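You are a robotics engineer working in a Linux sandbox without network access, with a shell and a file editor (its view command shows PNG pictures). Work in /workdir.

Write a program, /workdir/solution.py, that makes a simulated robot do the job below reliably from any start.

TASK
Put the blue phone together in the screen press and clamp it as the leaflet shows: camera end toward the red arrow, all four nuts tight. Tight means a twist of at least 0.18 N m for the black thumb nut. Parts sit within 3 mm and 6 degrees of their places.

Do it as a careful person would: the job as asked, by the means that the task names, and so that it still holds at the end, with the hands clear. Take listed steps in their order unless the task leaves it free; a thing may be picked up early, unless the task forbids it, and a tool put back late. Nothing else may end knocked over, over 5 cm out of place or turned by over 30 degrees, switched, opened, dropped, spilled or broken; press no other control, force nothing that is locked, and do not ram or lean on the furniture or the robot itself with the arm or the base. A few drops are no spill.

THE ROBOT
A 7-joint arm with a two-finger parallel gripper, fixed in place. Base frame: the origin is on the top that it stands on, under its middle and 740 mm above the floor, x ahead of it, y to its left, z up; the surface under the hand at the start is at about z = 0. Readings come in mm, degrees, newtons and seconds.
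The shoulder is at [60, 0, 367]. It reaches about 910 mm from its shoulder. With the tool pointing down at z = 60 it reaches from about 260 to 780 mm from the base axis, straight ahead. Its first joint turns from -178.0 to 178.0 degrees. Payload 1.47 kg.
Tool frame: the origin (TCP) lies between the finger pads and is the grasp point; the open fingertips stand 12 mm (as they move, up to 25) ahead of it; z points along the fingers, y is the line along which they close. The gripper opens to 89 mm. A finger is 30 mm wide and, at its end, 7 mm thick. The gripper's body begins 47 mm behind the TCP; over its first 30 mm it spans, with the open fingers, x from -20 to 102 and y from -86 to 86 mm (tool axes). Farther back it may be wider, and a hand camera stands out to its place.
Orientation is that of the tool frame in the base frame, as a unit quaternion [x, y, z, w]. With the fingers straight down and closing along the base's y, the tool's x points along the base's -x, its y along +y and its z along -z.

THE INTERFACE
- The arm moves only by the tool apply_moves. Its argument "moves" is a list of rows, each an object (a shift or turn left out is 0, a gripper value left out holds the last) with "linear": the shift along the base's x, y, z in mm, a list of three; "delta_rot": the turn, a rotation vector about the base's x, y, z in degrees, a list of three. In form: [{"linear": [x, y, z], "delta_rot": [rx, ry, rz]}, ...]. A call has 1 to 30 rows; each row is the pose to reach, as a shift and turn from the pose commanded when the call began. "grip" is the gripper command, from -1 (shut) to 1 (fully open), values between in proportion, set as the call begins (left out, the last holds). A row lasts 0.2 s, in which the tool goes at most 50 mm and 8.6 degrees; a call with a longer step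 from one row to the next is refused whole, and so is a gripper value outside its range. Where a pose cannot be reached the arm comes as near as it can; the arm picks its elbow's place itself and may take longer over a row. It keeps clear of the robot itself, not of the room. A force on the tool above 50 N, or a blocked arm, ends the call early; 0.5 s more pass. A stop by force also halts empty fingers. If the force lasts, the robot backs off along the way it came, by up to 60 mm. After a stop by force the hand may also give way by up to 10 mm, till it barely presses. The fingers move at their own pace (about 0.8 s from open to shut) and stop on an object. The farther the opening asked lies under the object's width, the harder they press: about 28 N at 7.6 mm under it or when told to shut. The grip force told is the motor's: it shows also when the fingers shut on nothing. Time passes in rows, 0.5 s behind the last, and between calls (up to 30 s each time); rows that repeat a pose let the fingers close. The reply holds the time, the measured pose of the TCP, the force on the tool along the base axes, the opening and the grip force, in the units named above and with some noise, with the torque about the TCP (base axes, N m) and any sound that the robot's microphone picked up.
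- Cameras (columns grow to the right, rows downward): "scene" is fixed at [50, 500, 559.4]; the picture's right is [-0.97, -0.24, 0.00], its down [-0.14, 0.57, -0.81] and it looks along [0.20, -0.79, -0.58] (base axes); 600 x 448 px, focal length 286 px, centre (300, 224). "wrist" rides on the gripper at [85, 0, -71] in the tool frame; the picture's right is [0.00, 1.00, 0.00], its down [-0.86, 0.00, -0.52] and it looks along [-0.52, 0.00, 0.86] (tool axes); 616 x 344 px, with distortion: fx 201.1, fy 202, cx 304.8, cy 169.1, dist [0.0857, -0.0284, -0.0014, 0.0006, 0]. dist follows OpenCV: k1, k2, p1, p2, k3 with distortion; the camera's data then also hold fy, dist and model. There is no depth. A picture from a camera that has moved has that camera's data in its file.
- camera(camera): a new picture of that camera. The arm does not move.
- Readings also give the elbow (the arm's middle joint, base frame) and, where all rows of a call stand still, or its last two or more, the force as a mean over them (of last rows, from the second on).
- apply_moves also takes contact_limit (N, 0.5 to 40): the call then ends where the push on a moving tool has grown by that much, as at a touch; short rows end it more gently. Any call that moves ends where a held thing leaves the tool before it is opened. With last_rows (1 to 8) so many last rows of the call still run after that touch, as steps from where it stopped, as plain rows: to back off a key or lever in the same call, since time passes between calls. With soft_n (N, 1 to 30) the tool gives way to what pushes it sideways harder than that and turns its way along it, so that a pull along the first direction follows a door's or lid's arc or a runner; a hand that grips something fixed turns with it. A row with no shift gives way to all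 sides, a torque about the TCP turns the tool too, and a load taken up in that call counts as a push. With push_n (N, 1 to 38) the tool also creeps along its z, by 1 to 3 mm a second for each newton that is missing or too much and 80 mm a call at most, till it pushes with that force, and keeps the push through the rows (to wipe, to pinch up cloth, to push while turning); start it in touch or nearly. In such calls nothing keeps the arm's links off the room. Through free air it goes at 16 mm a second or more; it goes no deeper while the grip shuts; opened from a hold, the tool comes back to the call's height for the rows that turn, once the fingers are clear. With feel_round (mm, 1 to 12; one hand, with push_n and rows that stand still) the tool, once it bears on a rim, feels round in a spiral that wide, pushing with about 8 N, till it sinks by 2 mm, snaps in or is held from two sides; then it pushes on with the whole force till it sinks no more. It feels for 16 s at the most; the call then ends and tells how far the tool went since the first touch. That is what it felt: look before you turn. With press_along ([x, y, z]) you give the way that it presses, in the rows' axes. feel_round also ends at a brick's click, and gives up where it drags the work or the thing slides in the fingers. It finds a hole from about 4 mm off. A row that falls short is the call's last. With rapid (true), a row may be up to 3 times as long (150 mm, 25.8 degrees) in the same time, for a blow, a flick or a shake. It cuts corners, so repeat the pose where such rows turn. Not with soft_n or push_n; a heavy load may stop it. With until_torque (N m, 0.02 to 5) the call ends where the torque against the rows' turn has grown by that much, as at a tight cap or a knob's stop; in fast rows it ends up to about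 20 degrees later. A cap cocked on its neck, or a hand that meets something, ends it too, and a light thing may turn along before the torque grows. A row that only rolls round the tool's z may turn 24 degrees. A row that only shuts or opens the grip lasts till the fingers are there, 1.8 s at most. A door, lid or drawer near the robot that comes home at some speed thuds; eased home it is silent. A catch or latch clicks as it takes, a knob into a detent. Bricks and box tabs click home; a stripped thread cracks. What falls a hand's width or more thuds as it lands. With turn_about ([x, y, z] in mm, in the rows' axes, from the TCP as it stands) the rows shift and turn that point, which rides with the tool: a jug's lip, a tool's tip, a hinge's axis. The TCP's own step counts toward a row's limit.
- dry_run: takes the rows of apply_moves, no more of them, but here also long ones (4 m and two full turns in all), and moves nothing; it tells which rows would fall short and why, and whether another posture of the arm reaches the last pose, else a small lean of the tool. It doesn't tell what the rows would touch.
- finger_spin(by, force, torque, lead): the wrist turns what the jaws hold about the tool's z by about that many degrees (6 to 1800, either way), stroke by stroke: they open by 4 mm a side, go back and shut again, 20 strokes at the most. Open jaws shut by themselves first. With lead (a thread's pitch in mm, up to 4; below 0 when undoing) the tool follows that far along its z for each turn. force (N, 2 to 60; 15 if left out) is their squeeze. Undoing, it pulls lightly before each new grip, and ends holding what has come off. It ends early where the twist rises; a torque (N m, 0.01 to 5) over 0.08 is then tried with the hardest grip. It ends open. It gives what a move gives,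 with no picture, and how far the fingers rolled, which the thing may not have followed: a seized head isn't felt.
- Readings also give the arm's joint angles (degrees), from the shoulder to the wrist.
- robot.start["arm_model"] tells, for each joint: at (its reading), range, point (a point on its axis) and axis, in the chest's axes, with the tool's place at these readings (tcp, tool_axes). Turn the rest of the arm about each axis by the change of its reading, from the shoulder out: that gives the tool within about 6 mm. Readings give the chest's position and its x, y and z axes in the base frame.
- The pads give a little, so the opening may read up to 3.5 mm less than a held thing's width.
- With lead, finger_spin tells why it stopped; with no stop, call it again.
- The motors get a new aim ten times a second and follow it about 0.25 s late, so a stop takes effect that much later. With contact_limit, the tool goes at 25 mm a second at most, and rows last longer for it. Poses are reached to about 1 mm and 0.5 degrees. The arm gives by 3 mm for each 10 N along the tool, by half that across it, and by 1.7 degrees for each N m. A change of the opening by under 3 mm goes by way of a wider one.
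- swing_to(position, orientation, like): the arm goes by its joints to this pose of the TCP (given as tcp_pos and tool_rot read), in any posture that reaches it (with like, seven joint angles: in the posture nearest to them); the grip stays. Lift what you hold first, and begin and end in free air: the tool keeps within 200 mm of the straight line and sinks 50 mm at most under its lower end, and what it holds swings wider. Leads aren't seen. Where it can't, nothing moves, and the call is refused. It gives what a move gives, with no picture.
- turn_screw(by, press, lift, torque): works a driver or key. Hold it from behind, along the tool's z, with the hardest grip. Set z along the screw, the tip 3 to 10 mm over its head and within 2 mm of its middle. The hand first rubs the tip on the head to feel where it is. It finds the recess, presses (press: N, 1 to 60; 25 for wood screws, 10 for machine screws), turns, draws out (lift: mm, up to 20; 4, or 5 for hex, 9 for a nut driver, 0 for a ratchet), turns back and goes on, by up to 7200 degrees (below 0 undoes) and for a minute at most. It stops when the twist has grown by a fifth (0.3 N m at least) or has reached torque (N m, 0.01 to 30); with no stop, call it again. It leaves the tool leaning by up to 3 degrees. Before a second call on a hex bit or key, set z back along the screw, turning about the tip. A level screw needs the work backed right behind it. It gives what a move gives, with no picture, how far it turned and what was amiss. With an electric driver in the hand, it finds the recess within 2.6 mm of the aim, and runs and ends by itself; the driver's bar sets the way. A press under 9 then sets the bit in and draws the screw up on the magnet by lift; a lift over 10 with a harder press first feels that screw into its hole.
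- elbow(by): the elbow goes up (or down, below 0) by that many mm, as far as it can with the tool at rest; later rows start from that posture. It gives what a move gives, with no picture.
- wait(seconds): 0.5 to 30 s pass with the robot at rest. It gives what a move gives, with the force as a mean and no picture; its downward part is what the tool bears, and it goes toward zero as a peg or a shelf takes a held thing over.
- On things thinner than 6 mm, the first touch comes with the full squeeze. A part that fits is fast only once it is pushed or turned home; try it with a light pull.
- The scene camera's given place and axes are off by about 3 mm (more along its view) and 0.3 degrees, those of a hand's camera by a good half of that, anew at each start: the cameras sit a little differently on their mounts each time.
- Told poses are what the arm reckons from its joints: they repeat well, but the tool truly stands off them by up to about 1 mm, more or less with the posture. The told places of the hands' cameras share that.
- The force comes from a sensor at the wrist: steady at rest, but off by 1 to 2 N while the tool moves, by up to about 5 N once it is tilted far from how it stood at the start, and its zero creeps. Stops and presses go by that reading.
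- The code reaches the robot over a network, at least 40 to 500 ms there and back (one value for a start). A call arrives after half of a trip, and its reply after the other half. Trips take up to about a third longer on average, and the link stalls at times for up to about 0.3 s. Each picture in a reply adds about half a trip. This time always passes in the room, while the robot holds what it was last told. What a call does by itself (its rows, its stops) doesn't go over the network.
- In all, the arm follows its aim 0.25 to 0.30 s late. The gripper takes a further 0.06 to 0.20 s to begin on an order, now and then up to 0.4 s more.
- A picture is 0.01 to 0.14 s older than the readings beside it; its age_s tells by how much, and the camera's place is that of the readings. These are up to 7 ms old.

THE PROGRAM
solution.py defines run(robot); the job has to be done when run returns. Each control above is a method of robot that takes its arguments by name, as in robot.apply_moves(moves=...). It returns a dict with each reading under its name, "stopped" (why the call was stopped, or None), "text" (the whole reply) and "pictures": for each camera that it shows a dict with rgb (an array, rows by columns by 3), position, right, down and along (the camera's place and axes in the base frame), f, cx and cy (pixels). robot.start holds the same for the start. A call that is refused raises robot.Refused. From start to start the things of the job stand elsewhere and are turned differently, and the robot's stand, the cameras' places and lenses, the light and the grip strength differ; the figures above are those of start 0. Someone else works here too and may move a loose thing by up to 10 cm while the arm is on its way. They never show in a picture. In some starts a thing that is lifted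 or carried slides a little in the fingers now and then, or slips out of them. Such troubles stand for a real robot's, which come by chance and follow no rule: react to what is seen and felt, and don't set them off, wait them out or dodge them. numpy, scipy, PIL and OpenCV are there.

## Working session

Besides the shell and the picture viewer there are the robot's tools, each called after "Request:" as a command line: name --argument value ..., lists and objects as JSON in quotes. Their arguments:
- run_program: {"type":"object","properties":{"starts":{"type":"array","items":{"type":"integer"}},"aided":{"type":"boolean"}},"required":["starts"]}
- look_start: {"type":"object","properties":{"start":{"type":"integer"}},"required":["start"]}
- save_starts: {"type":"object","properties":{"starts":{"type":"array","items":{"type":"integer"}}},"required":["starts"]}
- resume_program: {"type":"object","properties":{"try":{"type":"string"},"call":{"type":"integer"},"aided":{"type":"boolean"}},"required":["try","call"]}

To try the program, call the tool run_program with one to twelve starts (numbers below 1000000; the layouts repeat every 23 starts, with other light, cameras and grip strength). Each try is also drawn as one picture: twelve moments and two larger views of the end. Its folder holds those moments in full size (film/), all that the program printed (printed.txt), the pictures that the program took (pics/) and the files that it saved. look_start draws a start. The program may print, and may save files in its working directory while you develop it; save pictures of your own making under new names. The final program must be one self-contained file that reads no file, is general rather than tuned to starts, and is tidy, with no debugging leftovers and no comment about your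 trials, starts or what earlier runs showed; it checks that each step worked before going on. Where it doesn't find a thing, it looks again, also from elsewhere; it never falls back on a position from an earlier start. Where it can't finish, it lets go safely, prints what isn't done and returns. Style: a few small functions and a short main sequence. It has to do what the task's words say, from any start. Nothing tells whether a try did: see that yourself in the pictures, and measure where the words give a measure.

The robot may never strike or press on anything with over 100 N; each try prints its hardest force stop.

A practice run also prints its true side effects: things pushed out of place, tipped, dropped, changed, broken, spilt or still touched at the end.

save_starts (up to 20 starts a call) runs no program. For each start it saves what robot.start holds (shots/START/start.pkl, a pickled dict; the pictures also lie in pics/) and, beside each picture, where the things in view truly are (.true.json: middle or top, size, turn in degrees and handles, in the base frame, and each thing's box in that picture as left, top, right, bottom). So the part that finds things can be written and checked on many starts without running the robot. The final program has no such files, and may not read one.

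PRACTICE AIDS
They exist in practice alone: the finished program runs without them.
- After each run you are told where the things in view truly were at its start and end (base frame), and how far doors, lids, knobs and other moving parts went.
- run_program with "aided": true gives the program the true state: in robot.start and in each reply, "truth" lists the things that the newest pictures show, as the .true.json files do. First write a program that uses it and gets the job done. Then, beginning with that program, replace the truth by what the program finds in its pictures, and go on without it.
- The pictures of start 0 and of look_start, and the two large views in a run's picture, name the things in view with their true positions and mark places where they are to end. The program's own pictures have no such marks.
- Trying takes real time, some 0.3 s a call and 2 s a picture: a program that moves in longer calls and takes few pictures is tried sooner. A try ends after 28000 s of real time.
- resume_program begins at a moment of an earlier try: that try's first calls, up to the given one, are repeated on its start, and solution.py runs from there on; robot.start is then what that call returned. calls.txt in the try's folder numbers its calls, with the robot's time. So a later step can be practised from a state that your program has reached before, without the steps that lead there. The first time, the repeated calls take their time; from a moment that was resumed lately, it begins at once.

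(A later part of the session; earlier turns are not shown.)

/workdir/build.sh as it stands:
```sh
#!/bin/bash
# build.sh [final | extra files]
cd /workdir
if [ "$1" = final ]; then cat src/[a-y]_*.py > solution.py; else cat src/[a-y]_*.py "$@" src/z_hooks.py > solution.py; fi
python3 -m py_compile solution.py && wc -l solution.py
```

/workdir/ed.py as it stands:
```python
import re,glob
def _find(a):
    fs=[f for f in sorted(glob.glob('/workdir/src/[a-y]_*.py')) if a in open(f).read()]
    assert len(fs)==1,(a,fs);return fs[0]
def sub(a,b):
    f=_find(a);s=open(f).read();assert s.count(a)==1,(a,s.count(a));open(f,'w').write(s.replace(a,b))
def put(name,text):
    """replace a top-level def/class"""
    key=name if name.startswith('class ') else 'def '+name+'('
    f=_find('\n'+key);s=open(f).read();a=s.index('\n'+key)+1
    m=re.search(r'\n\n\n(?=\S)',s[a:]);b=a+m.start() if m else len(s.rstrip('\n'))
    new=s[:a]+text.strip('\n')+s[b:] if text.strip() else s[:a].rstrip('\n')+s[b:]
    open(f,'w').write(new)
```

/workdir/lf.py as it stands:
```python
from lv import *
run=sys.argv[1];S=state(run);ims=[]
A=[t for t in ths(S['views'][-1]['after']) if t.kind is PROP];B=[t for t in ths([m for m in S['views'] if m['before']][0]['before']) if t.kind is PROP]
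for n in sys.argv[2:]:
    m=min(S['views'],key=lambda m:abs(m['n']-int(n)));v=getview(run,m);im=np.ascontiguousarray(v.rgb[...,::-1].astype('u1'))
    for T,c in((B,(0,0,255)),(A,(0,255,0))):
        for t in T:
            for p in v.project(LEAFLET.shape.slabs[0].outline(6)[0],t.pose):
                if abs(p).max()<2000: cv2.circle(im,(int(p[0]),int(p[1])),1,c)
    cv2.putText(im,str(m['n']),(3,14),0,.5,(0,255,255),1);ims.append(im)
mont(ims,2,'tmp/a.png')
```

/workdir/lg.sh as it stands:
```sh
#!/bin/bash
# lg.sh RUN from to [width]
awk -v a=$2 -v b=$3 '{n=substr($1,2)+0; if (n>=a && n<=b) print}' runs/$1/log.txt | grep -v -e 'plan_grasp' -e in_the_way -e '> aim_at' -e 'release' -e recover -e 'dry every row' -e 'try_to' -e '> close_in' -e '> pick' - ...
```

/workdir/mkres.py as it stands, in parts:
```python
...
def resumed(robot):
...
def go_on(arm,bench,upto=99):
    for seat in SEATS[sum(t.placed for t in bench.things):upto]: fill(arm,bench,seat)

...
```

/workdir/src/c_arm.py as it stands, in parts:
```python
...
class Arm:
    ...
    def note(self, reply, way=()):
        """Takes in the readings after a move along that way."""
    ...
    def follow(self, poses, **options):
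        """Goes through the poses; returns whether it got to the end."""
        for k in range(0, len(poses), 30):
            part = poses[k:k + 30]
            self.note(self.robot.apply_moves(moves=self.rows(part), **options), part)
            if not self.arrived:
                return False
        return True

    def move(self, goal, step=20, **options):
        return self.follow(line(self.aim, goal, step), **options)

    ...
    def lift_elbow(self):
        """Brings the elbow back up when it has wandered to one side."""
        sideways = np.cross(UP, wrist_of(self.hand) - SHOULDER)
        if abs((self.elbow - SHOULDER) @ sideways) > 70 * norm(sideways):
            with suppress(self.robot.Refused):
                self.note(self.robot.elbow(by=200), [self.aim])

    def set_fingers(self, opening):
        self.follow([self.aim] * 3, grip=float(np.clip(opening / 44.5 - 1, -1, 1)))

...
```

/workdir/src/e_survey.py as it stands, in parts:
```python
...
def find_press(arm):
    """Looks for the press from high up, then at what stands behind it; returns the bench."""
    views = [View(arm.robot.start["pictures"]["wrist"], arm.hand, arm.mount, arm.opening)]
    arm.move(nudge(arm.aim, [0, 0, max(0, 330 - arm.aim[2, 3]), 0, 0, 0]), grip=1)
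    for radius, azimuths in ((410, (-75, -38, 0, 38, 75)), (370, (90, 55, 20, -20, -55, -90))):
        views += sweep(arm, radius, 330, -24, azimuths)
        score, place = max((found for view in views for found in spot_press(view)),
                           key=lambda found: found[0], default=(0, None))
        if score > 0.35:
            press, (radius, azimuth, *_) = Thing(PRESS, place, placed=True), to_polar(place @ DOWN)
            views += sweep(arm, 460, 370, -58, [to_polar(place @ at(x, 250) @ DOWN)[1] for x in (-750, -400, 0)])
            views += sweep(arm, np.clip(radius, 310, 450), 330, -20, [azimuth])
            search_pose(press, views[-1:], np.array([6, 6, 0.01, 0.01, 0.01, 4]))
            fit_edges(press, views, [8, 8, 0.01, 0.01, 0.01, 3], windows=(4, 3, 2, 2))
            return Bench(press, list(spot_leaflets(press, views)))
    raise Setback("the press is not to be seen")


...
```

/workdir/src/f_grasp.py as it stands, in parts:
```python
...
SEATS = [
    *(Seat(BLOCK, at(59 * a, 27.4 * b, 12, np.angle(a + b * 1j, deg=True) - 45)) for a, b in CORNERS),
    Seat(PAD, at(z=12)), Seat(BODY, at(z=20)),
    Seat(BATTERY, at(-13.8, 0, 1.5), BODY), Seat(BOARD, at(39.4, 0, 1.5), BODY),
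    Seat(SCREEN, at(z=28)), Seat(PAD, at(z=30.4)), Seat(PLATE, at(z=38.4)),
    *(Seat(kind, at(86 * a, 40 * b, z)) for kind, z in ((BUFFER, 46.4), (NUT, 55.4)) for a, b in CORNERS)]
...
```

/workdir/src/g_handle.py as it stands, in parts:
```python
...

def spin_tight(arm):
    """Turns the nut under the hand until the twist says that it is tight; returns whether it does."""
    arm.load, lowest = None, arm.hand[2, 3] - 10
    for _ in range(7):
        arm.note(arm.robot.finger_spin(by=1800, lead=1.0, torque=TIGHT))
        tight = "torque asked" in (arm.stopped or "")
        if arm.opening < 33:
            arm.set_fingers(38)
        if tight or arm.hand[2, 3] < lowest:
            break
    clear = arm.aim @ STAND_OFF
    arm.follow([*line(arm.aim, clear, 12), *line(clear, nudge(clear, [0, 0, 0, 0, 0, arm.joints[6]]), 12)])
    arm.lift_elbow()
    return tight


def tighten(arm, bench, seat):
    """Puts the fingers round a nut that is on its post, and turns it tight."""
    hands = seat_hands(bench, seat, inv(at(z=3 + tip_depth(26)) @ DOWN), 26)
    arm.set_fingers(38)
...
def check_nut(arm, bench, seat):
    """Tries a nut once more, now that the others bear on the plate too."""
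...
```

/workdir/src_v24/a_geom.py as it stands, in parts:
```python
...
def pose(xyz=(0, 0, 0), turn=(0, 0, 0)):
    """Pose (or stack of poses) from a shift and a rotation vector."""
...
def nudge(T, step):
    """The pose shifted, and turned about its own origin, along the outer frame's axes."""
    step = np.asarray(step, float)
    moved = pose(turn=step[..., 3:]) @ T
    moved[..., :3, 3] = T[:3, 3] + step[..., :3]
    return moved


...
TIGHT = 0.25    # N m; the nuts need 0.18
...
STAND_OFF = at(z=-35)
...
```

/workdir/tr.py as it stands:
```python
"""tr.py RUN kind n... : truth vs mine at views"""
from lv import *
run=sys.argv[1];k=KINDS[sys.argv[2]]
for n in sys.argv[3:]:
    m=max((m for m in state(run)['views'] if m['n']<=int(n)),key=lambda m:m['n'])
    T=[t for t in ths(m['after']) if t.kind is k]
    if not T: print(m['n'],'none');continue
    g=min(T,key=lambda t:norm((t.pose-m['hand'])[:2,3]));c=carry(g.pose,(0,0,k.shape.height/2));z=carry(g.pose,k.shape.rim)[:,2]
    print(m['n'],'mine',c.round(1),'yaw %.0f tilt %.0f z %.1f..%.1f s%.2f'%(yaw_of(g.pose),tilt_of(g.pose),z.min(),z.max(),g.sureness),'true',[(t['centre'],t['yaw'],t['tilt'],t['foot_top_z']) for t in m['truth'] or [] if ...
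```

```bash
cd /workdir && cut -c1-200 runs/026_start14/log.txt | sed 's/apply_moves/mv/; s/F \[[^]]*\] op [0-9. ]*//' | head -34; python3 lf.py 026_start14 13 16 19 22 25 28
```

```text
[1]     mv 3 {'grip': 1} 1.4 [460.9, -33.2, 330.5] j57 -37 -154 el 606.1 
[2]     mv 25 {} 3.8 [427.2, -169.6, 329.5] j57 -86 -175 el 298.0 
[3]     elbow 0 {'by': 200} 5.0 [427.3, -169.2, 329.8] j57 -86 -175 el 299.9 
[4]    look (345.7,-207.5,393.6 y119.4 t144.4)
[5]     mv 20 {} 6.8 [427.3, -168.9, 329.6] j57 -90 -175 el 277.2 
[6]     elbow 0 {'by': 200} 8.0 [427.3, -169.1, 329.6] j57 -89 -175 el 284.2 
[7]    look (346.1,-208.2,393.4 y119.8 t144.4)
[8]     mv 26 {} 9.6 [426.6, -167.7, 330.1] j57 -90 -175 el 278.0 
[9]     elbow 0 {'by': 200} 10.8 [426.7, -167.6, 330.0] j57 -89 -175 el 283.9 
[10]    look (345.7,-206.8,394.0 y120.0 t144.6)
[11]     mv 30 {} 12.5 [427.0, -165.8, 329.7] j57 -90 -175 el 278.0 
[12]     elbow 0 {'by': 200} 13.7 [426.9, -165.9, 329.6] j57 -89 -175 el 284.1 
[13]    look (346.2,-205.7,393.7 y120.4 t144.6)
[14]     mv 30 {} 15.4 [427.8, -161.9, 330.6] j57 -90 -175 el 277.9 
[15]     elbow 0 {'by': 200} 16.7 [427.7, -161.7, 330.3] j57 -89 -175 el 282.0 
[16]    look (347.3,-202.4,394.2 y121.0 t144.5)
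[17]     mv 30 {} 18.8 [428.3, -157.9, 330.3] j57 -90 -175 el 277.9 
[18]     elbow 0 {'by': 200} 20.0 [428.3, -157.8, 330.3] j57 -89 -175 el 283.1 
[19]    look (348.7,-199.7,394.5 y122.0 t144.7)
[20]     mv 30 {} 21.7 [428.7, -155.1, 331.2] j57 -89 -175 el 278.1 
[21]     elbow 0 {'by': 200} 23.0 [428.7, -155.3, 331.3] j57 -89 -175 el 281.8 
[22]    look (349.3,-197.7,395.3 y122.3 t144.6)
[23]     mv 30 {} 24.7 [428.9, -154.4, 331.3] j57 -89 -175 el 278.1 
[24]     elbow 0 {'by': 200} 25.9 [428.9, -154.3, 331.3] j57 -89 -175 el 281.0 
[25]    look (349.5,-196.9,395.1 y122.4 t144.4)
[26]     mv 22 {} 27.6 [429.2, -153.2, 331.5] j57 -89 -175 el 277.0 
[27]     elbow 0 {'by': 200} 28.9 [428.9, -153.1, 331.6] j57 -89 -175 el 282.2 
[28]    look (349.9,-196.1,395.7 y122.8 t144.6)
[28] bench press(420.2,-80.5,0.0 y-45.1 t0.0)s0.00 ['(1.3,237.8,-0.3 y0.0 t60.1)', '(-455.1,325.7,0.0 y0.4 t60.0)']Traceback (most recent call last):
  File "/workdir/lf.py", line 3, in <module>
    A=[t for t in ths(S['views'][-1]['after']) if t.kind is PROP];B=[t for t in ths([m for m in S['views'] if m['before']][0]['before']) if t.kind is PROP]
                                                                                    ~~~~~~~~~~~~~~~~~~~~~~~~~~~~~~~~~~~~~~^^^
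IndexError: list index out of range
```

View /workdir/runs/026_start14/film.png

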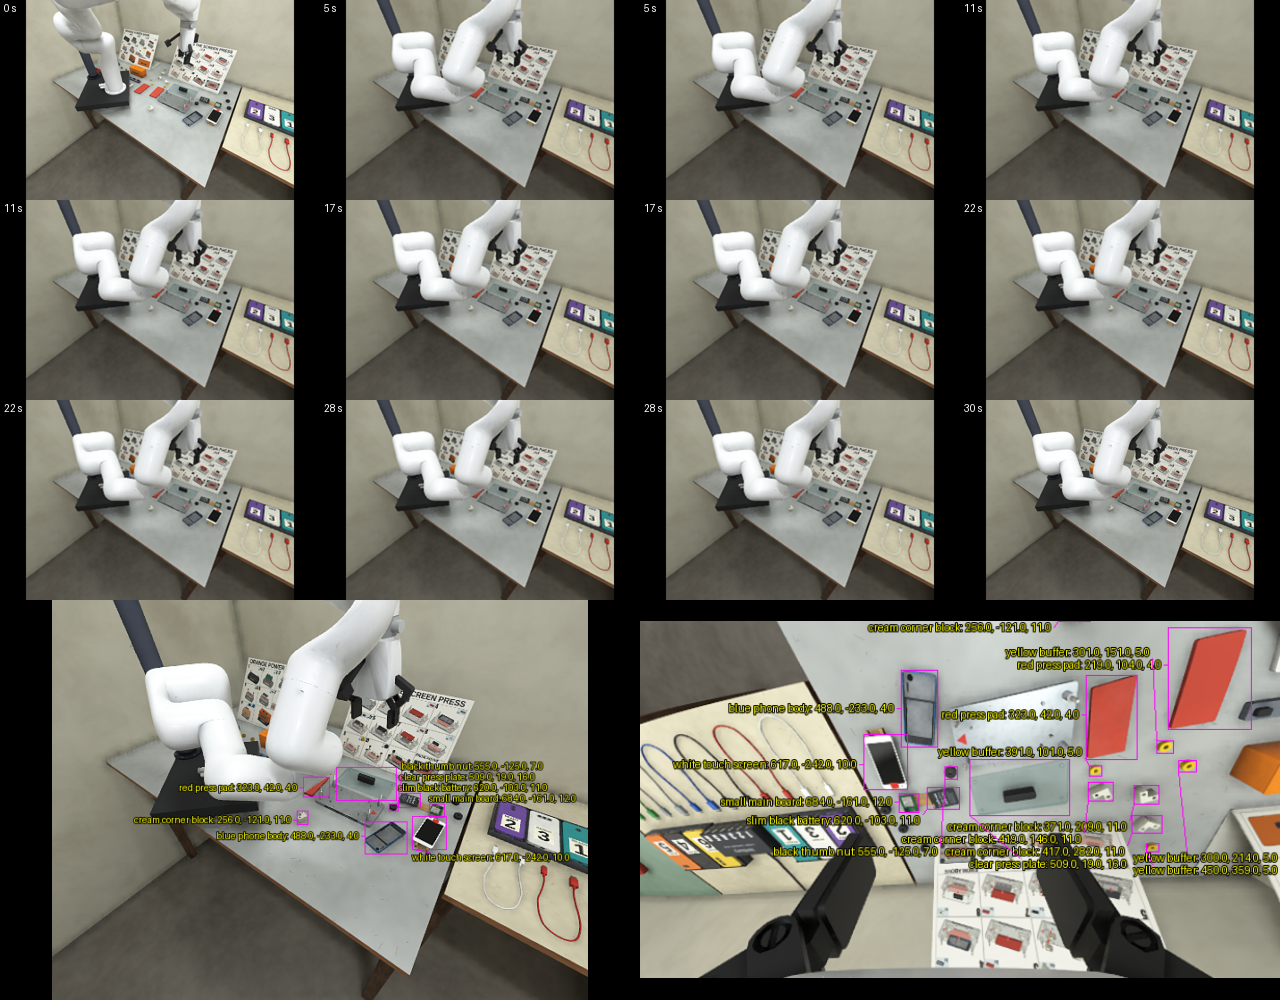

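```bash
cd /workdir && for r in 025_start123 025_start14 025_start119; do grep "finger_spin" runs/$r/log.txt | sed "s/finger_spin 0 {[^}]*}//; s/stops so far[^;]*;//; s/ op .* j57/ j57/" | cut -c1-190; echo; done; grep -c "finger_spin.*passed its limit" runs/02[345]*/log.txt | grep -v ":0"
```

```text
[714]      1312.3 [510.0, -113.7, 86.6] F [0.0, 0.0, -0.6] j57 48 166 el 580.0   fingers rolled: 1100.0; strokes: 7
[715]      1373.1 [509.6, -113.0, 84.4] F [-0.3, 0.0, -0.5] j57 47 168 el 579.8   fingers rolled: 900.0; strokes: 6
[716]      1406.3 [509.6, -113.4, 84.2] F [-0.1, -0.1, -0.5] j57 36 117 el 594.3   fingers rolled: 133.0; strokes: 4; stopped: the twist at the wrist rose to the torque asked for
[740]      1505.4 [332.0, -48.5, 86.5] F [-0.4, -0.2, -0.5] j57 3 152 el 657.1   fingers rolled: 1050.0; strokes: 7
[741]      1565.8 [331.6, -49.1, 84.4] F [-0.2, -0.1, -0.2] j57 2 154 el 656.8   fingers rolled: 900.0; strokes: 6
[742]      1580.7 [330.6, -49.0, 81.4] F [0.7, -0.6, -0.2] j57 20 113 el 655.0   stopped: the force on the tool passed its limit at 50 N (the readings are
[744]      1585.5 [330.4, -49.2, 82.5] F [-4.3, -0.2, 11.8] j57 19 118 el 654.9   stopped: the force on the tool passed its limit at 61 N (the readings are
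[746]      1590.9 [330.6, -48.9, 81.6] F [-1.8, 0.2, 3.6] j57 23 127 el 653.9   stopped: the force on the tool passed its limit at 50 N (the readings are
[748]      1595.9 [330.4, -48.8, 81.7] F [-2.5, -0.3, 6.9] j57 24 130 el 654.0   stopped: the force on the tool passed its limit at 50 N (the readings are
[750]      1600.8 [329.9, -48.8, 83.0] F [-6.2, -0.1, 16.9] j57 23 133 el 655.1   stopped: the force on the tool passed its limit at 70 N (the readings are
[784]      1676.7 [459.7, -172.0, 92.7] F [-0.2, -0.1, -0.2] j57 21 1 el 618.0   fingers rolled: 190.0; strokes: 2; stopped: the grip shut on nothing
[786]      1680.8 [459.7, -172.0, 92.6] F [-0.2, -0.4, -0.2] j57 21 1 el 618.0   fingers rolled: 0.0; strokes: 0; stopped: the jaws are shut, and hold nothi
[788]      1685.2 [459.7, -172.0, 92.5] F [-0.2, -0.1, -0.3] j57 21 1 el 618.0   fingers rolled: 0.0; strokes: 0; stopped: the jaws are shut, and hold nothi
[790]      1689.2 [459.8, -172.0, 92.5] F [-0.3, -0.2, -0.1] j57 21 1 el 618.0   fingers rolled: 0.0; strokes: 0; stopped: the jaws are shut, and hold nothi
[792]      1693.5 [459.8, -171.9, 92.4] F [-0.1, -0.2, -0.1] j57 21 1 el 618.0   fingers rolled: 0.0; strokes: 0; stopped: the jaws are shut, and hold nothi
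[794]      1698.0 [459.8, -171.9, 92.3] F [-0.3, -0.1, -0.2] j57 21 1 el 618.0   fingers rolled: 0.0; strokes: 0; stopped: the jaws are shut, and hold nothi
[796]      1702.0 [459.8, -171.9, 92.3] F [-0.3, -0.1, -0.2] j57 21 1 el 618.0   fingers rolled: 0.0; strokes: 0; stopped: the jaws are shut, and hold nothi
[878]      1892.6 [453.4, -170.1, 85.6] F [0.0, -0.1, -0.3] j57 -39 174 el 606.9   fingers rolled: 1040.0; strokes: 7
[879]      1953.1 [453.0, -170.2, 83.0] F [0.0, 0.0, 0.1] j57 -38 175 el 605.9   fingers rolled: 900.0; strokes: 6
[880]      1987.0 [453.3, -170.2, 81.2] F [0.1, 0.2, -0.1] j57 -69 14 el 538.2   fingers rolled: 232.0; strokes: 4; stopped: the twist at the wrist rose to 
[943]      2153.6 [388.8, 8.4, 86.3] F [0.1, 0.2, 0.0] j57 -34 176 el 642.9   fingers rolled: 1050.0; strokes: 7
[944]      2214.6 [387.9, 8.0, 83.1] F [0.2, 0.4, 0.0] j57 -32 176 el 643.0   fingers rolled: 900.0; strokes: 6
[945]      2248.7 [387.5, 7.4, 81.5] F [0.3, 0.3, -0.1] j57 -71 11 el 594.0   fingers rolled: 206.0; strokes: 4; stopped: the twist at the wrist rose to 
[958]      2293.8 [510.0, -113.5, 83.0] F [0.3, 0.2, -0.1] j57 -47 43 el 578.7   fingers rolled: 189.0; strokes: 4; stopped: the twist at the wrist rose to 
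[965]      2330.4 [331.9, -48.4, 79.0] F [0.1, 0.2, -0.1] j57 -53 19 el 645.0   fingers rolled: 153.0; strokes: 4; stopped: the twist at the wrist rose to 
[973]      2354.8 [454.0, -170.5, 83.0] F [0.2, 0.2, -0.1] j57 -24 49 el 615.0   fingers rolled: 17.0; strokes: 2; stopped: the twist at the wrist rose to t
[979]      2397.5 [388.1, 8.0, 81.2] F [0.0, 0.2, -0.1] j57 -58 16 el 620.9   fingers rolled: 153.0; strokes: 5; stopped: the twist at the wrist rose to 

[573]      1252.1 [509.8, -114.0, 86.9] F [-0.3, -0.1, -0.9] j57 48 167 el 577.1  fingers rolled: 1100.0; strokes: 7
[574]      1312.5 [509.9, -114.2, 84.8] F [0.0, 0.0, -0.8] j57 47 168 el 580.0  fingers rolled: 900.0; strokes: 6
[575]      1358.5 [510.0, -112.7, 84.7] F [0.1, -0.1, -1.0] j57 24 72 el 601.9  fingers rolled: 233.0; strokes: 5; stopped: the twist at the wrist rose to the torque asked for
[600]      1467.9 [331.3, -49.0, 86.0] F [0.2, -0.3, -0.7] j57 7 149 el 656.9  fingers rolled: 1050.0; strokes: 7
[601]      1528.3 [330.9, -48.7, 83.5] F [-0.1, -0.2, -0.8] j57 6 161 el 656.1  fingers rolled: 910.0; strokes: 6
[602]      1551.8 [331.0, -48.6, 81.4] F [0.0, -0.5, -2.4] j57 29 140 el 654.1   stopped: the force on the tool passed its limit at 50 N (the readings are
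[604]      1564.9 [331.2, -48.5, 81.5] F [0.6, 0.0, -0.5] j57 31 149 el 654.1   stopped: the force on the tool passed its limit at 50 N (the readings are
[606]      1571.7 [329.5, -47.5, 82.7] F [-4.9, 1.2, 10.5] j57 38 173 el 652.0   stopped: the force on the tool passed its limit at 60 N (the readings are
[608]      1594.6 [329.6, -47.1, 81.9] F [0.1, -0.3, -0.7] j57 6 27 el 655.9   fingers rolled: 1.0; strokes: 2; stopped: the twist at the wrist rose to th
[653]      1750.5 [453.1, -170.9, 87.8] F [0.5, -0.5, -0.9] j57 44 164 el 601.9   fingers rolled: 1090.0; strokes: 7
[654]      1810.7 [452.7, -170.7, 86.8] F [0.5, -0.6, -0.9] j57 46 164 el 600.0   fingers rolled: 900.0; strokes: 6
[655]      1843.7 [453.2, -170.8, 86.3] F [0.4, -0.7, -1.3] j57 19 33 el 619.0   fingers rolled: 183.0; strokes: 4; stopped: the twist at the wrist rose to 
[705]      1998.5 [388.5, 7.9, 88.5] F [0.1, -0.8, -1.3] j57 35 176 el 641.9   fingers rolled: 1100.0; strokes: 7
[706]      2059.3 [387.7, 8.1, 84.9] F [0.2, -0.7, -1.2] j57 36 176 el 640.1   fingers rolled: 900.0; strokes: 6
[707]      2092.4 [388.5, 7.7, 84.2] F [0.5, -0.8, -1.2] j57 26 133 el 644.1   fingers rolled: 144.0; strokes: 4; stopped: the twist at the wrist rose to 
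[718]      2129.0 [509.5, -113.9, 83.1] F [0.4, -0.8, -1.2] j57 34 63 el 596.1   fingers rolled: 63.0; strokes: 3; stopped: the twist at the wrist rose to t
[724]      2187.2 [330.9, -49.0, 83.0] F [0.2, -1.0, -1.3] j57 4 -20 el 655.9   fingers rolled: 329.0; strokes: 6; stopped: the twist at the wrist rose to 
[730]      2211.2 [453.0, -169.9, 83.1] F [0.4, -1.1, -1.4] j57 20 30 el 617.0   fingers rolled: 35.0; strokes: 2; stopped: the twist at the wrist rose to t
[736]      2235.0 [387.9, 7.6, 83.3] F [0.4, -1.3, -1.3] j57 7 22 el 646.9   fingers rolled: 22.0; strokes: 2; stopped: the twist at the wrist rose to t

[579]      1074.2 [509.0, -113.1, 86.0] F [0.4, 0.0, -0.1] j57 42 171 el 588.1  fingers rolled: 1100.0; strokes: 7
[580]      1135.2 [509.0, -112.9, 84.2] F [0.1, -0.2, -0.2] j57 45 170 el 581.0  fingers rolled: 900.0; strokes: 6
[581]      1159.7 [509.4, -113.0, 84.0] F [0.2, -0.1, -0.3] j57 34 118 el 594.1  fingers rolled: 133.0; strokes: 3; stopped: the twist at the wrist rose to the torque asked for
[605]      1270.0 [331.1, -48.2, 87.8] F [0.2, 0.0, -0.4] j57 -1 156 el 658.0  fingers rolled: 1050.0; strokes: 7
[606]      1331.2 [331.4, -48.3, 84.9] F [-0.2, 0.2, -0.1] j57 4 152 el 656.9  fingers rolled: 900.0; strokes: 6
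[607]      1365.1 [330.7, -48.4, 83.7] F [-0.3, 0.1, -0.1] j57 -2 -30 el 657.0  fingers rolled: 206.0; strokes: 4; stopped: the twist at the wrist rose to the torque asked for
[655]      1508.7 [452.7, -170.2, 88.0] F [0.1, 0.3, -0.4] j57 50 160 el 593.8  fingers rolled: 1090.0; strokes: 7
[656]      1569.2 [452.4, -170.1, 85.6] F [0.0, 0.5, 0.0] j57 48 162 el 597.0  fingers rolled: 900.0; strokes: 6
[657]      1602.4 [452.6, -169.9, 84.9] F [0.0, 0.3, -0.2] j57 18 21 el 620.0  fingers rolled: 182.0; strokes: 4; stopped: the twist at the wrist rose to the torque asked for
[706]      1746.0 [387.1, 8.3, 85.0] F [0.3, 0.5, -0.3] j57 35 176 el 640.9  fingers rolled: 1100.0; strokes: 7
[707]      1806.5 [387.1, 8.0, 82.9] F [0.0, 0.2, -0.4] j57 35 176 el 642.1  fingers rolled: 900.0; strokes: 6
[708]      1831.1 [387.6, 7.9, 82.6] F [0.1, 0.3, -0.4] j57 26 127 el 644.1  fingers rolled: 139.0; strokes: 3; stopped: the twist at the wrist rose to the torque asked for
[719]      1861.6 [509.8, -113.4, 83.7] F [0.2, 0.3, -0.5] j57 14 -7 el 607.0  fingers rolled: 1.0; strokes: 2; stopped: the twist at the wrist rose to the torque asked for
[725]      1889.3 [331.7, -48.2, 85.9] F [0.0, 0.5, 0.6] j57 20 123 el 656.0   stopped: the force on the tool passed its limit at 50 N (the readings are
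[727]      1894.7 [331.5, -48.4, 86.9] F [3.5, 0.7, -8.7] j57 20 137 el 657.0   stopped: the force on the tool passed its limit at 50 N (the readings are
[729]      1909.6 [331.7, -48.5, 90.8] F [0.1, 0.4, -0.3] j57 15 149 el 658.2   fingers rolled: 1.0; strokes: 2; stopped: the twist at the wrist rose to th
[737]      1935.6 [452.8, -170.0, 83.2] F [0.0, 0.5, -0.6] j57 34 -14 el 610.0   fingers rolled: 1.0; strokes: 2; stopped: the twist at the wrist rose to th
[744]      1957.5 [386.9, 8.2, 82.8] F [0.1, 0.4, -0.5] j57 13 -4 el 645.9   fingers rolled: 1.0; strokes: 2; stopped: the twist at the wrist rose to th

runs/023_start13/log.txt:3
runs/024_start102/log.txt:2
runs/024_start99/log.txt:1
runs/025_start119/log.txt:2
runs/025_start123/log.txt:5
runs/025_start14/log.txt:3
```

```bash
cd /workdir && grep -h "finger_spin.*passed its limit" runs/02[34]*/log.txt | sed "s/finger_spin 0 {[^}]*}//; s/stops so far[^;]*;//; s/ op .* j57/ j57/" | cut -c1-330; python3 - <<'E'
from ed import *
sub('''    def set_fingers(self, opening):''','''    def unwind(self):
        """Turns the last joint back to the middle of its range."""
        self.move(nudge(self.aim, [0, 0, 0, 0, 0, self.joints[6]]))

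    def set_fingers(self, opening):''')
sub('''grip=1)
    for radius, azimuths''','''grip=1)
    arm.unwind()
    for radius, azimuths''')
put('spin_tight','''
def spin_tight(arm):
    """Runs the nut under the hand down its post, then tightens it in short strokes; returns whether it is tight."""
    arm.load, lowest = None, arm.hand[2, 3] - 12
    stages = [{"by": 1800, "torque": 0.07}, {"by": 70, "torque": TIGHT}]
    for _ in range(14):
        arm.note(arm.robot.finger_spin(lead=1.0, **stages[0]))
        stopped = arm.stopped or ""
        if arm.opening < 33:
            arm.set_fingers(38)
        arm.unwind()
        if "torque asked" in stopped:
            stages.pop(0)
        if not stages or "nothing" in stopped or "force" in stopped or arm.hand[2, 3] < lowest:
            break
    arm.move(arm.aim @ STAND_OFF, step=12)
    arm.lift_elbow()
    return not stages
''')
E
cat mkres.py; ./lg.sh 025_start123 735 740 200
```

```text
[713]      1827.8 [331.7, -119.7, 86.9] F [-1.2, -0.3, -0.5] j57 45 114 el 647.0   stopped: the force on the tool passed its limit at 50 N (the readings are
[715]      1845.7 [331.8, -120.1, 86.0] F [-1.0, 0.2, 0.0] j57 51 158 el 642.2   stopped: the force on the tool passed its limit at 50 N (the readings are
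[717]      1862.6 [331.7, -119.8, 87.0] F [-2.0, -0.7, 1.0] j57 41 141 el 648.0   stopped: the force on the tool passed its limit at 50 N (the readings are
[610]      1579.8 [331.7, -49.3, 81.0] F [0.5, -0.4, -0.2] j57 34 138 el 651.9   stopped: the force on the tool passed its limit at 50 N (the readings are
[612]      1586.8 [331.3, -49.3, 81.0] F [-0.3, -0.1, -2.9] j57 41 165 el 651.1   stopped: the force on the tool passed its limit at 50 N (the readings are
[710]      1622.7 [331.2, -49.7, 81.6] F [-0.7, 1.1, 2.8] j57 31 147 el 652.7   stopped: the force on the tool passed its limit at 50 N (the readings are
"""mkres.py RUN N [before|after]: writes x_state.py giving resumed(robot)->arm,bench ; default run continues the job"""
from lv import *
import base64,zlib
run,n=sys.argv[1],int(sys.argv[2]);S=state(run)
m=max((m for m in S['views'] if m['n']<=n),key=lambda m:m['n']);which=sys.argv[3] if len(sys.argv)>3 else 'after'
print('view',m['n'],m['load'])
D=dict(T=[(a,p.tolist(),float(s),bool(pl)) for a,p,s,pl in m[which]],mount=m['mount'].tolist(),hold=None if m['hold'] is None else m['hold'].tolist(),load=m['load'],cl=restore(run,n)[1].bare.astype(int).tolist(),h=restore(run,n)[1].heights.astype(int).tolist())
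open('x_state.py','w').write(f'''

def resumed(robot):
    import base64,zlib,pickle
    D=pickle.loads(zlib.decompress(base64.b64decode({base64.b64encode(zlib.compress(pickle.dumps(D)))!r})))
    K={{k.name:k for k in (*PARTS,PRESS,PROP,WALL,STAND)}};T=[Thing(K[n],np.array(p),s,pl) for n,p,s,pl in D['T']]
    b=Bench(T[0],[t for t in T if t.kind is PROP]);b.things=[t for t in T if t.kind in PARTS]
    b.bare=np.array(D['cl'])>0;b.heights=np.array(D['h'],'f4')
    st=dict(robot.start,pictures=dict(wrist=dict(right=[1,0,0],down=[0,1,0],along=[0,0,1],position=[0,0,0])));robot.start=st
    a=Arm(robot);a.mount=np.array(D['mount']);_S['n']={n}
    if D['load']: a.hold=np.array(D['hold']);a.load=min((t for t in b.things if t.kind.name==D['load']),key=lambda t:norm((t.pose-a.hand)[:3,3]))
    return a,b

def go_on(arm,bench,upto=99):
    for seat in SEATS[sum(t.placed for t in bench.things):upto]: fill(arm,bench,seat)

def run(robot):
    go_on(*resumed(robot),{os.environ.get('UPTO',99)})
''')
[735] mv 9 {} 1438.7 [331.0,-47.9,114.0] F [0.2,-0.4,-0.3] op 25.5 23.7 j57 3 2 stops so far: 1
[736] mv 1 {'cl': 6} 1440.0 [331.5,-48.6,98.7] F [-0.2,-0.2,-0.3] op 25.5 23.8 j57 1 4 stops so far: 1
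[737] look (413.3,-69.0,166.4 y-105.1 t148.6)
[737] hold (0.3,0.0,28.0 y-0.0 t180.0) change [-0.1 -0.1 0.1 -0. 0. -0. ]
[737] true [331.0,-49.0,78.0] -162.0 1 [70.0,85.0] mine (331.6,-48.5,70.6 y-15.2 t0.2)
[737] < aim_at_seat (331.6,-48.5,83.4 y-14.9 t180.0)
[738] mv 1 {'cl': 6} 1441.0 [331.4,-48.4,96.1] F [-0.1,-0.1,-0.2] op 25.5 23.8 j57 0 4 stops so far: 1
[739] mv 8 {'cl': 4} 1442.6 [331.3,-48.3,89.6] F [-0.2,0.2,-0.1] op 25.5 23.8 j57 0 5 stops so far: 1; row 5: touch
[739] > spin_tight 
[740] finger_spin 0 {'by': 1800,'lead': 1.0,'torque': 0.25} 1505.4 [332.0,-48.5,86.5] F [-0.4,-0.2,-0.5] op 38.5 0.1 j57 3 152 stops so far: 1; fingers rolled: 1050.0; strokes: 7
```

```bash
cd /workdir && python3 mkres.py 025_start123 739 before && cat > x_t.py <<'E'

def run(robot):
    arm,b=resumed(robot);t=arm.load
    print(spin_tight(arm));t.pose[2,3]=55.4
    go_on(arm,b,len(SEATS)-1)
    for seat in SEATS[-4:-1]: check_nut(arm,b,seat)
E
./build.sh x_state.py x_t.py
```

```text
view 737 thumb nut
1873 solution.py
```

Request:
resume_program --try "025_start123" --call 739 --aided true

```text
start 123: the program ran to its end; ended at 1918 s after 73 calls; force stops 0; side effects: none; picture: runs/027_start123/film.png
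truly, at the start (base frame, mm): cream corner block middle [311.0, -119.0, 11.0], turned -48.0 degrees; cream corner block middle [391.0, 229.0, 11.0], turned -40.0 degrees; cream corner block middle [397.0, 320.0, 11.0], turned 28.0 degrees; cream corner block middle [425.0, 184.0, 11.0], turned 68.0 degrees; red press pad middle [298.0, 24.0, 4.0], turned 47.0 degrees; red press pad middle [228.0, 68.0, 4.0], turned 41.0 degrees; blue phone body middle [446.0, -304.0, 4.0], turned -61.0 degrees; small main board middle [614.0, -86.0, 12.0], turned -14.0 degrees; slim black battery middle [560.0, -177.0, 2.0], turned -64.0 degrees; white touch screen middle [634.0, -258.0, 9.0], turned 47.0 degrees; clear press plate middle [511.0, 51.0, 16.0], turned -36.0 degrees; yellow buffer middle [354.0, 195.0, 5.0], turned 20.0 degrees; yellow buffer middle [342.0, 259.0, 5.0], turned 28.0 degrees; yellow buffer middle [260.0, 199.0, 5.0], turned 23.0 degrees; yellow buffer middle [352.0, 105.0, 5.0], turned 45.0 degrees; black thumb nut middle [683.0, -60.0, 7.0], turned -30.0 degrees
truly, at the end (base frame, mm): cream corner block middle [398.0, -20.0, 23.0], turned 45.0 degrees; cream corner block middle [360.0, -59.0, 23.0], turned 135.0 degrees; cream corner block middle [482.0, -104.0, 23.0], turned -45.0 degrees; cream corner block middle [443.0, -143.0, 23.0], turned -135.0 degrees; red press pad middle [421.0, -81.0, 34.0], turned 135.0 degrees; red press pad middle [421.0, -81.0, 16.0], turned -45.0 degrees; blue phone body middle [420.0, -81.0, 24.0], turned -45.0 degrees; white touch screen middle [421.0, -81.0, 29.0], turned -45.0 degrees; clear press plate middle [421.0, -81.0, 54.0], turned -45.0 degrees; yellow buffer middle [331.0, -48.0, 51.0], turned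 5.0 degrees; yellow buffer middle [454.0, -171.0, 51.0], turned -76.0 degrees; yellow buffer middle [510.0, -114.0, 51.0], turned 8.0 degrees; black thumb nut middle [510.0, -114.0, 62.0], turned -69.0 degrees; black thumb nut middle [332.0, -49.0, 62.0], turned 176.0 degrees; black thumb nut middle [453.0, -170.0, 62.0], turned 109.0 degrees; small white plug middle [765.0, -331.0, 4.0], turned -45.0 degrees
True
calls 812 pics 7 cpu 9 wall 1125
```

```bash
cd /workdir && cat > fs.sh <<'E'
grep -h "finger_spin\|< spin_tight" runs/$1/log.txt | sed "s/finger_spin 0 {'lead': 1.0, 'by': //; s/'torque': //; s/stops so far[^;]*;//; s/ op .* j57/ j57/; s/ el [0-9.]*//; s/the twist at the wrist/twist/; s/fingers rolled://; s/, /,/g; s/  */ /g" | cut -c1-${2:-170}
E
bash fs.sh 027_start123
```

```text
[740] 1800,0.07} 1505.4 [331.4,-48.8,85.2] F [-0.3,-0.1,-0.5] j57 5 151 1050.0; strokes: 7
[742] 1800,0.07} 1573.6 [331.3,-48.7,82.2] F [-0.3,-0.1,-0.4] j57 12 154 1060.0; strokes: 7
[744] 1800,0.07} 1592.6 [332.4,-48.6,82.1] F [-0.3,-0.4,0.0] j57 -2 0 31.0; strokes: 2; stopped: twist rose to the torque asked for
[746] 70,0.25} 1607.1 [332.1,-48.7,81.6] F [-0.3,0.0,-0.3] j57 0 7 27.0; strokes: 2; stopped: twist rose to the torque asked for
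[748] < spin_tight True cpu 0.1
[772] 1800,0.07} 1707.5 [452.9,-170.2,87.7] F [-0.1,-0.1,-0.3] j57 49 161 1090.0; strokes: 7
[774] 1800,0.07} 1776.4 [453.7,-170.4,86.5] F [-0.1,-0.2,-0.5] j57 47 161 1060.0; strokes: 7
[776] 1800,0.07} 1793.9 [453.5,-170.1,86.4] F [0.0,0.0,-0.4] j57 18 35 11.0; strokes: 2; stopped: twist rose to the torque asked for
[778] 70,0.25} 1808.3 [453.3,-169.9,86.5] F [0.0,-0.1,-0.4] j57 16 24 10.0; strokes: 2; stopped: twist rose to the torque asked for
[780] < spin_tight True cpu 0.1
[790] 1800,0.07} 1835.1 [509.7,-113.3,83.1] F [0.0,-0.3,-0.1] j57 5 -3 0.0; strokes: 2; stopped: twist rose to the torque asked for
[792] 70,0.25} 1849.2 [510.1,-113.7,83.0] F [-0.1,-0.1,-0.3] j57 10 18 15.0; strokes: 2; stopped: twist rose to the torque asked for
[794] < spin_tight True cpu 0.0
[799] 1800,0.07} 1870.0 [331.6,-48.5,83.1] F [-0.1,0.0,-0.2] j57 4 1 0.0; strokes: 2; stopped: twist rose to the torque asked for
[801] 70,0.25} 1882.7 [332.0,-48.6,82.9] F [0.0,-0.1,-0.3] j57 3 6 1.0; strokes: 2; stopped: twist rose to the torque asked for
[803] < spin_tight True cpu 0.0
[808] 1800,0.07} 1902.7 [454.2,-170.6,83.1] F [-0.2,0.1,-0.2] j57 12 4 1.0; strokes: 2; stopped: twist rose to the torque asked for
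[810] 70,0.25} 1915.5 [454.1,-170.4,82.9] F [0.1,0.0,-0.2] j57 12 8 1.0; strokes: 2; stopped: twist rose to the torque asked for
[812] < spin_tight True cpu 0.0
```

```bash
cd /workdir && ./lg.sh 025_start117 407 416 170 | grep -v leaflet;  ./lg.sh 025_start117 422 490 170 | grep -v "leaflet\|mv [0-9]* {} \|look\|elbow"; python3 tr.py 025_start117 screen 408 425 443 460 476
```

```text
[407] mv 11 {'cl': 2} 734.6 [-5.9,-601.0,19.7] F [-0.2,-0.2,0.5] op 68.3 0.1 j57 -21 -87 row 5: touch
[408] mv 2 {} 735.6 [-5.9,-600.8,22.5] F [-0.3,-0.2,0.2] op 68.3 0.0 j57 -21 -87 
[409] mv 2 {} 736.6 [-5.9,-600.7,22.6] F [-0.2,-0.1,0.2] op 68.3 0.1 j57 -21 -87 
[410] mv 2 {} 737.6 [-5.8,-600.7,21.4] F [-0.3,-0.2,0.5] op 68.3 0.0 j57 -21 -87 
[411] mv 2 {} 738.6 [-5.9,-600.8,21.6] F [0.0,0.1,0.1] op 68.3 0.1 j57 -21 -87 
[412] mv 2 {} 739.6 [-6.1,-601.0,22.2] F [-0.2,-0.1,0.1] op 68.3 0.1 j57 -21 -87 
[413] mv 3 {'grip': 0.06} 741.4 [-5.8,-602.7,25.9] F [-0.2,-0.7,5.4] op 46.8 0.4 j57 -21 -87 
[414] mv 3 {'grip': 0.55} 743.4 [-5.9,-602.6,26.2] F [-0.2,-0.2,0.3] op 69.7 0.0 j57 -21 -87 
[415] mv 2 {} 744.6 [-6.2,-598.8,52.8] F [-0.3,-0.1,0.3] op 69.2 0.1 j57 -20 -88 
[415] ! pick Setback('the fingers missed the touch screen')
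[423] mv 1 {'cl': 6} 760.6 [-34.4,-600.8,55.9] F [-0.2,-0.1,0.6] op 68.9 0.1 j57 -19 -92 
[424] < close_in {hand=(-34.5,-600.7,21.4 y4.8 t180.0) width=57 opening=69 direct=True cost=6.83} screen(-6.6,-598.3,0.0 y4.8 t0.0)s0.89
[425] mv 12 {'cl': 4} 764.4 [-34.1,-600.9,21.2] F [-0.3,-0.4,0.4] op 68.9 0.1 j57 -19 -91 
[426] mv 11 {'cl': 2} 765.9 [-34.2,-600.8,20.0] F [-0.2,-0.2,0.9] op 68.9 0.1 j57 -19 -91 row 5: touch
[432] mv 3 {'grip': 0.06} 772.7 [-34.9,-602.9,25.9] F [-0.3,-0.5,5.0] op 47.3 0.7 j57 -19 -92 
[433] mv 3 {'grip': 0.55} 774.7 [-34.9,-602.8,26.1] F [-0.2,-0.3,0.3] op 68.9 0.1 j57 -19 -92 
[434] ! pick Setback('the fingers missed the touch screen')
[438] < inspect [ screen(-5.9,-604.3,0.0 y5.3 t0.0)s0.90] screen(-6.0,-604.3,0.0 y5.3 t0.0)s0.90
[439] mv 3 {'grip': 0.55} 787.7 [-71.8,-580.2,116.6] F [-0.1,-0.2,0.5] op 68.9 0.0 j57 -1 -90 
[442] mv 1 {'cl': 6} 791.5 [21.2,-601.3,56.4] F [-0.1,-0.3,0.7] op 68.9 0.0 j57 -18 -88 
[443] < close_in {hand=(21.7,-601.7,21.4 y5.3 t180.0) width=57 opening=69 direct=True cost=6.89} screen(-6.2,-604.3,0.0 y5.3 t0.0)s0.90
[444] mv 12 {'cl': 4} 795.3 [21.3,-602.3,21.5] F [0.1,-0.2,0.4] op 68.9 0.1 j57 -20 -86 
[445] mv 11 {'cl': 2} 797.2 [21.2,-602.3,19.7] F [-0.1,-0.4,0.8] op 68.9 0.1 j57 -20 -86 row 7: touch
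[450] mv 3 {'grip': 0.06} 802.8 [21.2,-604.6,25.9] F [-0.6,-0.1,5.6] op 47.3 1.0 j57 -20 -86 
[451] mv 3 {'grip': 0.55} 804.8 [21.2,-604.3,26.2] F [-0.2,-0.2,0.4] op 68.9 0.1 j57 -20 -86 
[452] ! pick Setback('the fingers missed the touch screen')
[456] < inspect [ screen(-5.7,-611.5,0.0 y4.8 t0.0)s0.91] screen(-5.7,-611.4,0.0 y4.8 t0.0)s0.91
[457] mv 3 {'grip': 0.55} 817.8 [-71.8,-588.2,116.3] F [0.0,-0.2,0.3] op 68.9 0.2 j57 -1 -94 
[460] mv 1 {'cl': 6} 821.4 [-5.5,-611.5,56.9] F [-0.2,-0.2,0.3] op 68.9 0.0 j57 -17 -90 
[461] < close_in {hand=(-6.1,-611.4,21.4 y4.8 t180.0) width=57 opening=69 direct=True cost=9.23} screen(-6.1,-611.4,0.0 y4.8 t0.0)s0.91
[462] mv 12 {'cl': 4} 825.4 [-5.7,-612.0,21.5] F [-0.2,-0.2,0.3] op 68.9 0.0 j57 -19 -89 
[463] mv 11 {'cl': 2} 827.2 [-5.7,-612.1,19.7] F [-0.2,-0.3,0.8] op 68.9 0.0 j57 -19 -89 row 6: touch
[465] mv 3 {'grip': 0.06} 829.8 [-5.9,-613.3,25.8] F [0.4,-0.2,6.0] op 47.3 0.7 j57 -19 -89 
[466] mv 3 {'grip': 0.55} 831.8 [-6.0,-613.3,26.2] F [-0.2,-0.1,0.2] op 69.2 0.0 j57 -19 -89 
[467] ! pick Setback('the fingers missed the touch screen')
[471] < inspect [ screen(-6.2,-609.4,0.0 y5.2 t0.0)s0.88] screen(-6.2,-609.4,0.0 y5.2 t0.0)s0.88
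[472] mv 3 {'grip': 0.55} 845.6 [-56.4,-567.1,115.8] F [-0.3,-0.4,0.3] op 68.9 0.0 j57 5 -70 
[475] mv 1 {'cl': 6} 850.0 [-33.8,-612.6,56.6] F [-0.1,-0.4,0.3] op 68.9 0.1 j57 -18 -92 
[476] < close_in {hand=(-34.3,-611.9,21.4 y5.2 t180.0) width=57 opening=69 direct=True cost=10.60} screen(-6.4,-609.4,0.0 y5.2 t0.0)s0.88
[477] mv 11 {'cl': 4} 853.8 [-34.5,-612.3,21.4] F [-0.1,-0.3,0.1] op 68.9 0.0 j57 -19 -92 
[478] mv 11 {'cl': 2} 855.5 [-34.3,-612.2,19.5] F [-0.3,-0.2,0.7] op 68.9 0.3 j57 -19 -92 row 6: touch
[485] mv 3 {'grip': 0.06} 863.0 [-33.4,-612.2,22.6] F [-0.4,-0.4,1.0] op 57.1 21.3 j57 -18 -92 
[486] mv 3 {'cl': 12} 864.2 [-33.7,-612.5,36.2] F [-0.1,-0.3,-0.4] op 57.1 21.1 j57 -18 -92 
[486] < pick None screen(-6.7,-610.2,13.5 y4.9 t0.2)s0.88
[489] mv 3 {'cl': 6} 872.8 [191.0,-377.8,65.9] F [-0.2,-0.5,-0.1] op 57.1 21.1 j57 -3 21 
[490] hold (27.2,-0.0,22.6 y0.0 t180.0) change [ 0.2 -0.1 0.1 0. -0. -0.2]
[490] true [190.0,-405.0,45.0] -90.0 0 [43.0,46.0] mine (191.1,-405.2,43.3 y-89.5 t0.3)
[490] < aim_at_seat (191.0,-378.1,50.6 y-90.0 t179.9)
405 mine [  -6.1 -600.8    1.2] yaw 5 tilt 0 z 0.0..2.4 s0.88 true [([-6.0, -600.0, 1.0], 4.0, 0, [0.0, 3.0])]
424 mine [  -6.6 -598.3    1.2] yaw 5 tilt 0 z -0.0..2.4 s0.89 true [([-7.0, -598.0, 1.0], 5.0, 0, [0.0, 3.0])]
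443 mine [  -6.2 -604.3    1.2] yaw 5 tilt 0 z -0.0..2.4 s0.90 true [([-7.0, -604.0, 1.0], 5.0, 0, [0.0, 3.0])]
456 mine [  -5.7 -611.5    1.2] yaw 5 tilt 0 z 0.0..2.4 s0.91 true [([-6.0, -611.0, 1.0], 5.0, 0, [0.0, 3.0])]
476 mine [ 191.1 -405.1   44.6] yaw -90 tilt 0 z 43.1..46.2 s0.88 true []
```

```bash
cd /workdir; grep -n "def tip_depth" -A4 src/a_geom.py; ./lg.sh 025_start120 405 570 175 | grep "close_in\|'cl': 2\|grip': 0.0\|pick\|hold\|left\|'cl': 3"
```

```text
[409] mv 3 {'grip': 0.06} 720.2 [385.2,-276.6,25.2] F [-0.5,0.5,6.6] op 47.9 2.8 j57 -15 -57 
[411] ! pick Setback('the fingers missed the touch screen')
[420] < close_in {hand=(408.2,-267.8,21.4 y28.6 t180.0) width=57 opening=69 direct=True cost=6.72} screen(387.2,-279.2,0.0 y28.6 t0.0)s0.89
[422] mv 11 {'cl': 2} 746.7 [409.1,-267.4,19.2] F [-0.4,0.4,0.6] op 68.9 0.2 j57 -16 -53 row 7: touch
[424] mv 3 {'grip': 0.06} 749.3 [409.0,-267.6,22.1] F [0.2,0.4,1.5] op 56.8 20.2 j57 -16 -54 
[425] < pick None screen(386.9,-278.8,14.1 y28.6 t0.3)s0.89
[427] mv 18 {} 752.0 [408.4,-267.3,50.2] F [-0.5,0.4,0.3] op 46.8 0.2 j57 -14 -55 row 3: the held thing left the tool; the commanded pose is now the measured one
[428] mv 3 {'grip': 0.05} 753.1 [408.6,-267.3,50.3] F [-0.3,0.3,0.2] op 46.8 0.0 j57 -14 -55 
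[455] < close_in {hand=(410.4,-273.6,21.4 y27.1 t180.0) width=57 opening=69 direct=True cost=6.57} screen(389.0,-284.5,0.0 y27.1 t0.0)s0.85
[457] mv 11 {'cl': 2} 800.5 [410.8,-274.1,19.2] F [-0.4,0.4,0.8] op 69.2 0.6 j57 3 -67 row 7: touch
[462] mv 3 {'grip': 0.06} 806.1 [412.9,-275.6,25.0] F [-0.1,0.7,7.0] op 47.3 1.2 j57 3 -67 
[464] ! pick Setback('the fingers missed the touch screen')
[473] < close_in {hand=(371.2,-301.2,21.4 y26.1 t180.0) width=57 opening=69 direct=True cost=6.20} screen(392.7,-290.7,0.0 y26.1 t0.0)s0.90
[475] mv 11 {'cl': 2} 830.6 [371.4,-302.2,19.3] F [-0.2,0.6,0.6] op 68.9 0.0 j57 2 -72 row 6: touch
[482] mv 3 {'grip': 0.06} 838.2 [373.3,-304.2,25.2] F [0.1,-0.5,7.5] op 47.9 1.9 j57 2 -72 
[484] ! pick Setback('the fingers missed the touch screen')
[493] < close_in {hand=(411.5,-282.7,21.4 y26.5 t180.0) width=57 opening=69 direct=True cost=10.14} screen(393.6,-291.6,0.0 y26.5 t0.0)s0.87
[495] mv 11 {'cl': 2} 865.3 [412.2,-283.4,19.4] F [-0.5,0.5,0.9] op 68.9 0.1 j57 0 -65 row 7: touch
[500] mv 3 {'grip': 0.06} 870.9 [413.8,-285.2,25.5] F [-0.7,0.1,7.2] op 48.5 2.7 j57 0 -65 
[502] ! pick Setback('the fingers missed the touch screen')
[511] < close_in {hand=(373.1,-303.0,21.4 y26.6 t180.0) width=57 opening=69 direct=True cost=10.65} screen(394.6,-292.2,0.0 y26.6 t0.0)s0.88
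[513] mv 11 {'cl': 2} 897.9 [373.0,-303.3,19.3] F [-0.5,1.0,1.1] op 68.9 0.1 j57 -1 -70 row 7: touch
[517] mv 3 {'grip': 0.06} 902.5 [374.3,-304.4,25.5] F [-0.7,0.8,6.9] op 47.6 1.7 j57 -1 -70 
[519] ! pick Setback('the fingers missed the touch screen')
[532] < close_in {hand=(437.9,-270.7,21.4 y-153.6 t180.0) width=57 opening=69 direct=False cost=13.55} screen(394.9,-292.0,0.0 y26.4 t0.0)s0.88
[534] mv 11 {'cl': 2} 937.0 [438.1,-270.0,19.1] F [-0.6,0.5,0.6] op 68.9 0.1 j57 26 98 row 5: touch
[536] mv 3 {'grip': 0.06} 939.6 [438.7,-270.3,22.0] F [0.0,-0.2,0.9] op 57.1 21.0 j57 26 98 
[537] < pick None screen(394.4,-292.0,14.1 y26.2 t0.0)s0.88
[540] mv 11 {'cl': 3} 946.3 [419.0,-279.8,21.9] F [0.1,0.4,0.5] op 57.1 21.0 j57 19 72 row 11: touch
[551] < close_in {hand=(391.1,-320.3,21.4 y55.5 t180.0) width=57 opening=69 direct=True cost=5.35} screen(391.1,-320.3,0.0 y55.5 t0.0)s0.86
[553] mv 11 {'cl': 2} 975.0 [392.0,-320.8,19.1] F [-0.1,0.6,0.5] op 68.9 0.0 j57 -22 -82 row 7: touch
[560] mv 3 {'grip': 0.06} 982.6 [391.9,-320.9,21.9] F [-0.7,1.0,2.7] op 56.8 21.0 j57 -22 -83 
[561] < pick None screen(392.0,-320.1,13.8 y55.5 t0.1)s0.86
[563] mv 25 {} 985.0 [392.2,-320.1,35.5] F [-0.2,0.7,0.2] op 46.8 0.0 j57 -21 -83 row 1: the held thing left the tool; the commanded pose is now the measured one
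[564] mv 3 {'grip': 0.05} 986.2 [392.1,-320.2,35.7] F [-0.2,0.7,0.2] op 46.8 0.1 j57 -21 -83 
```

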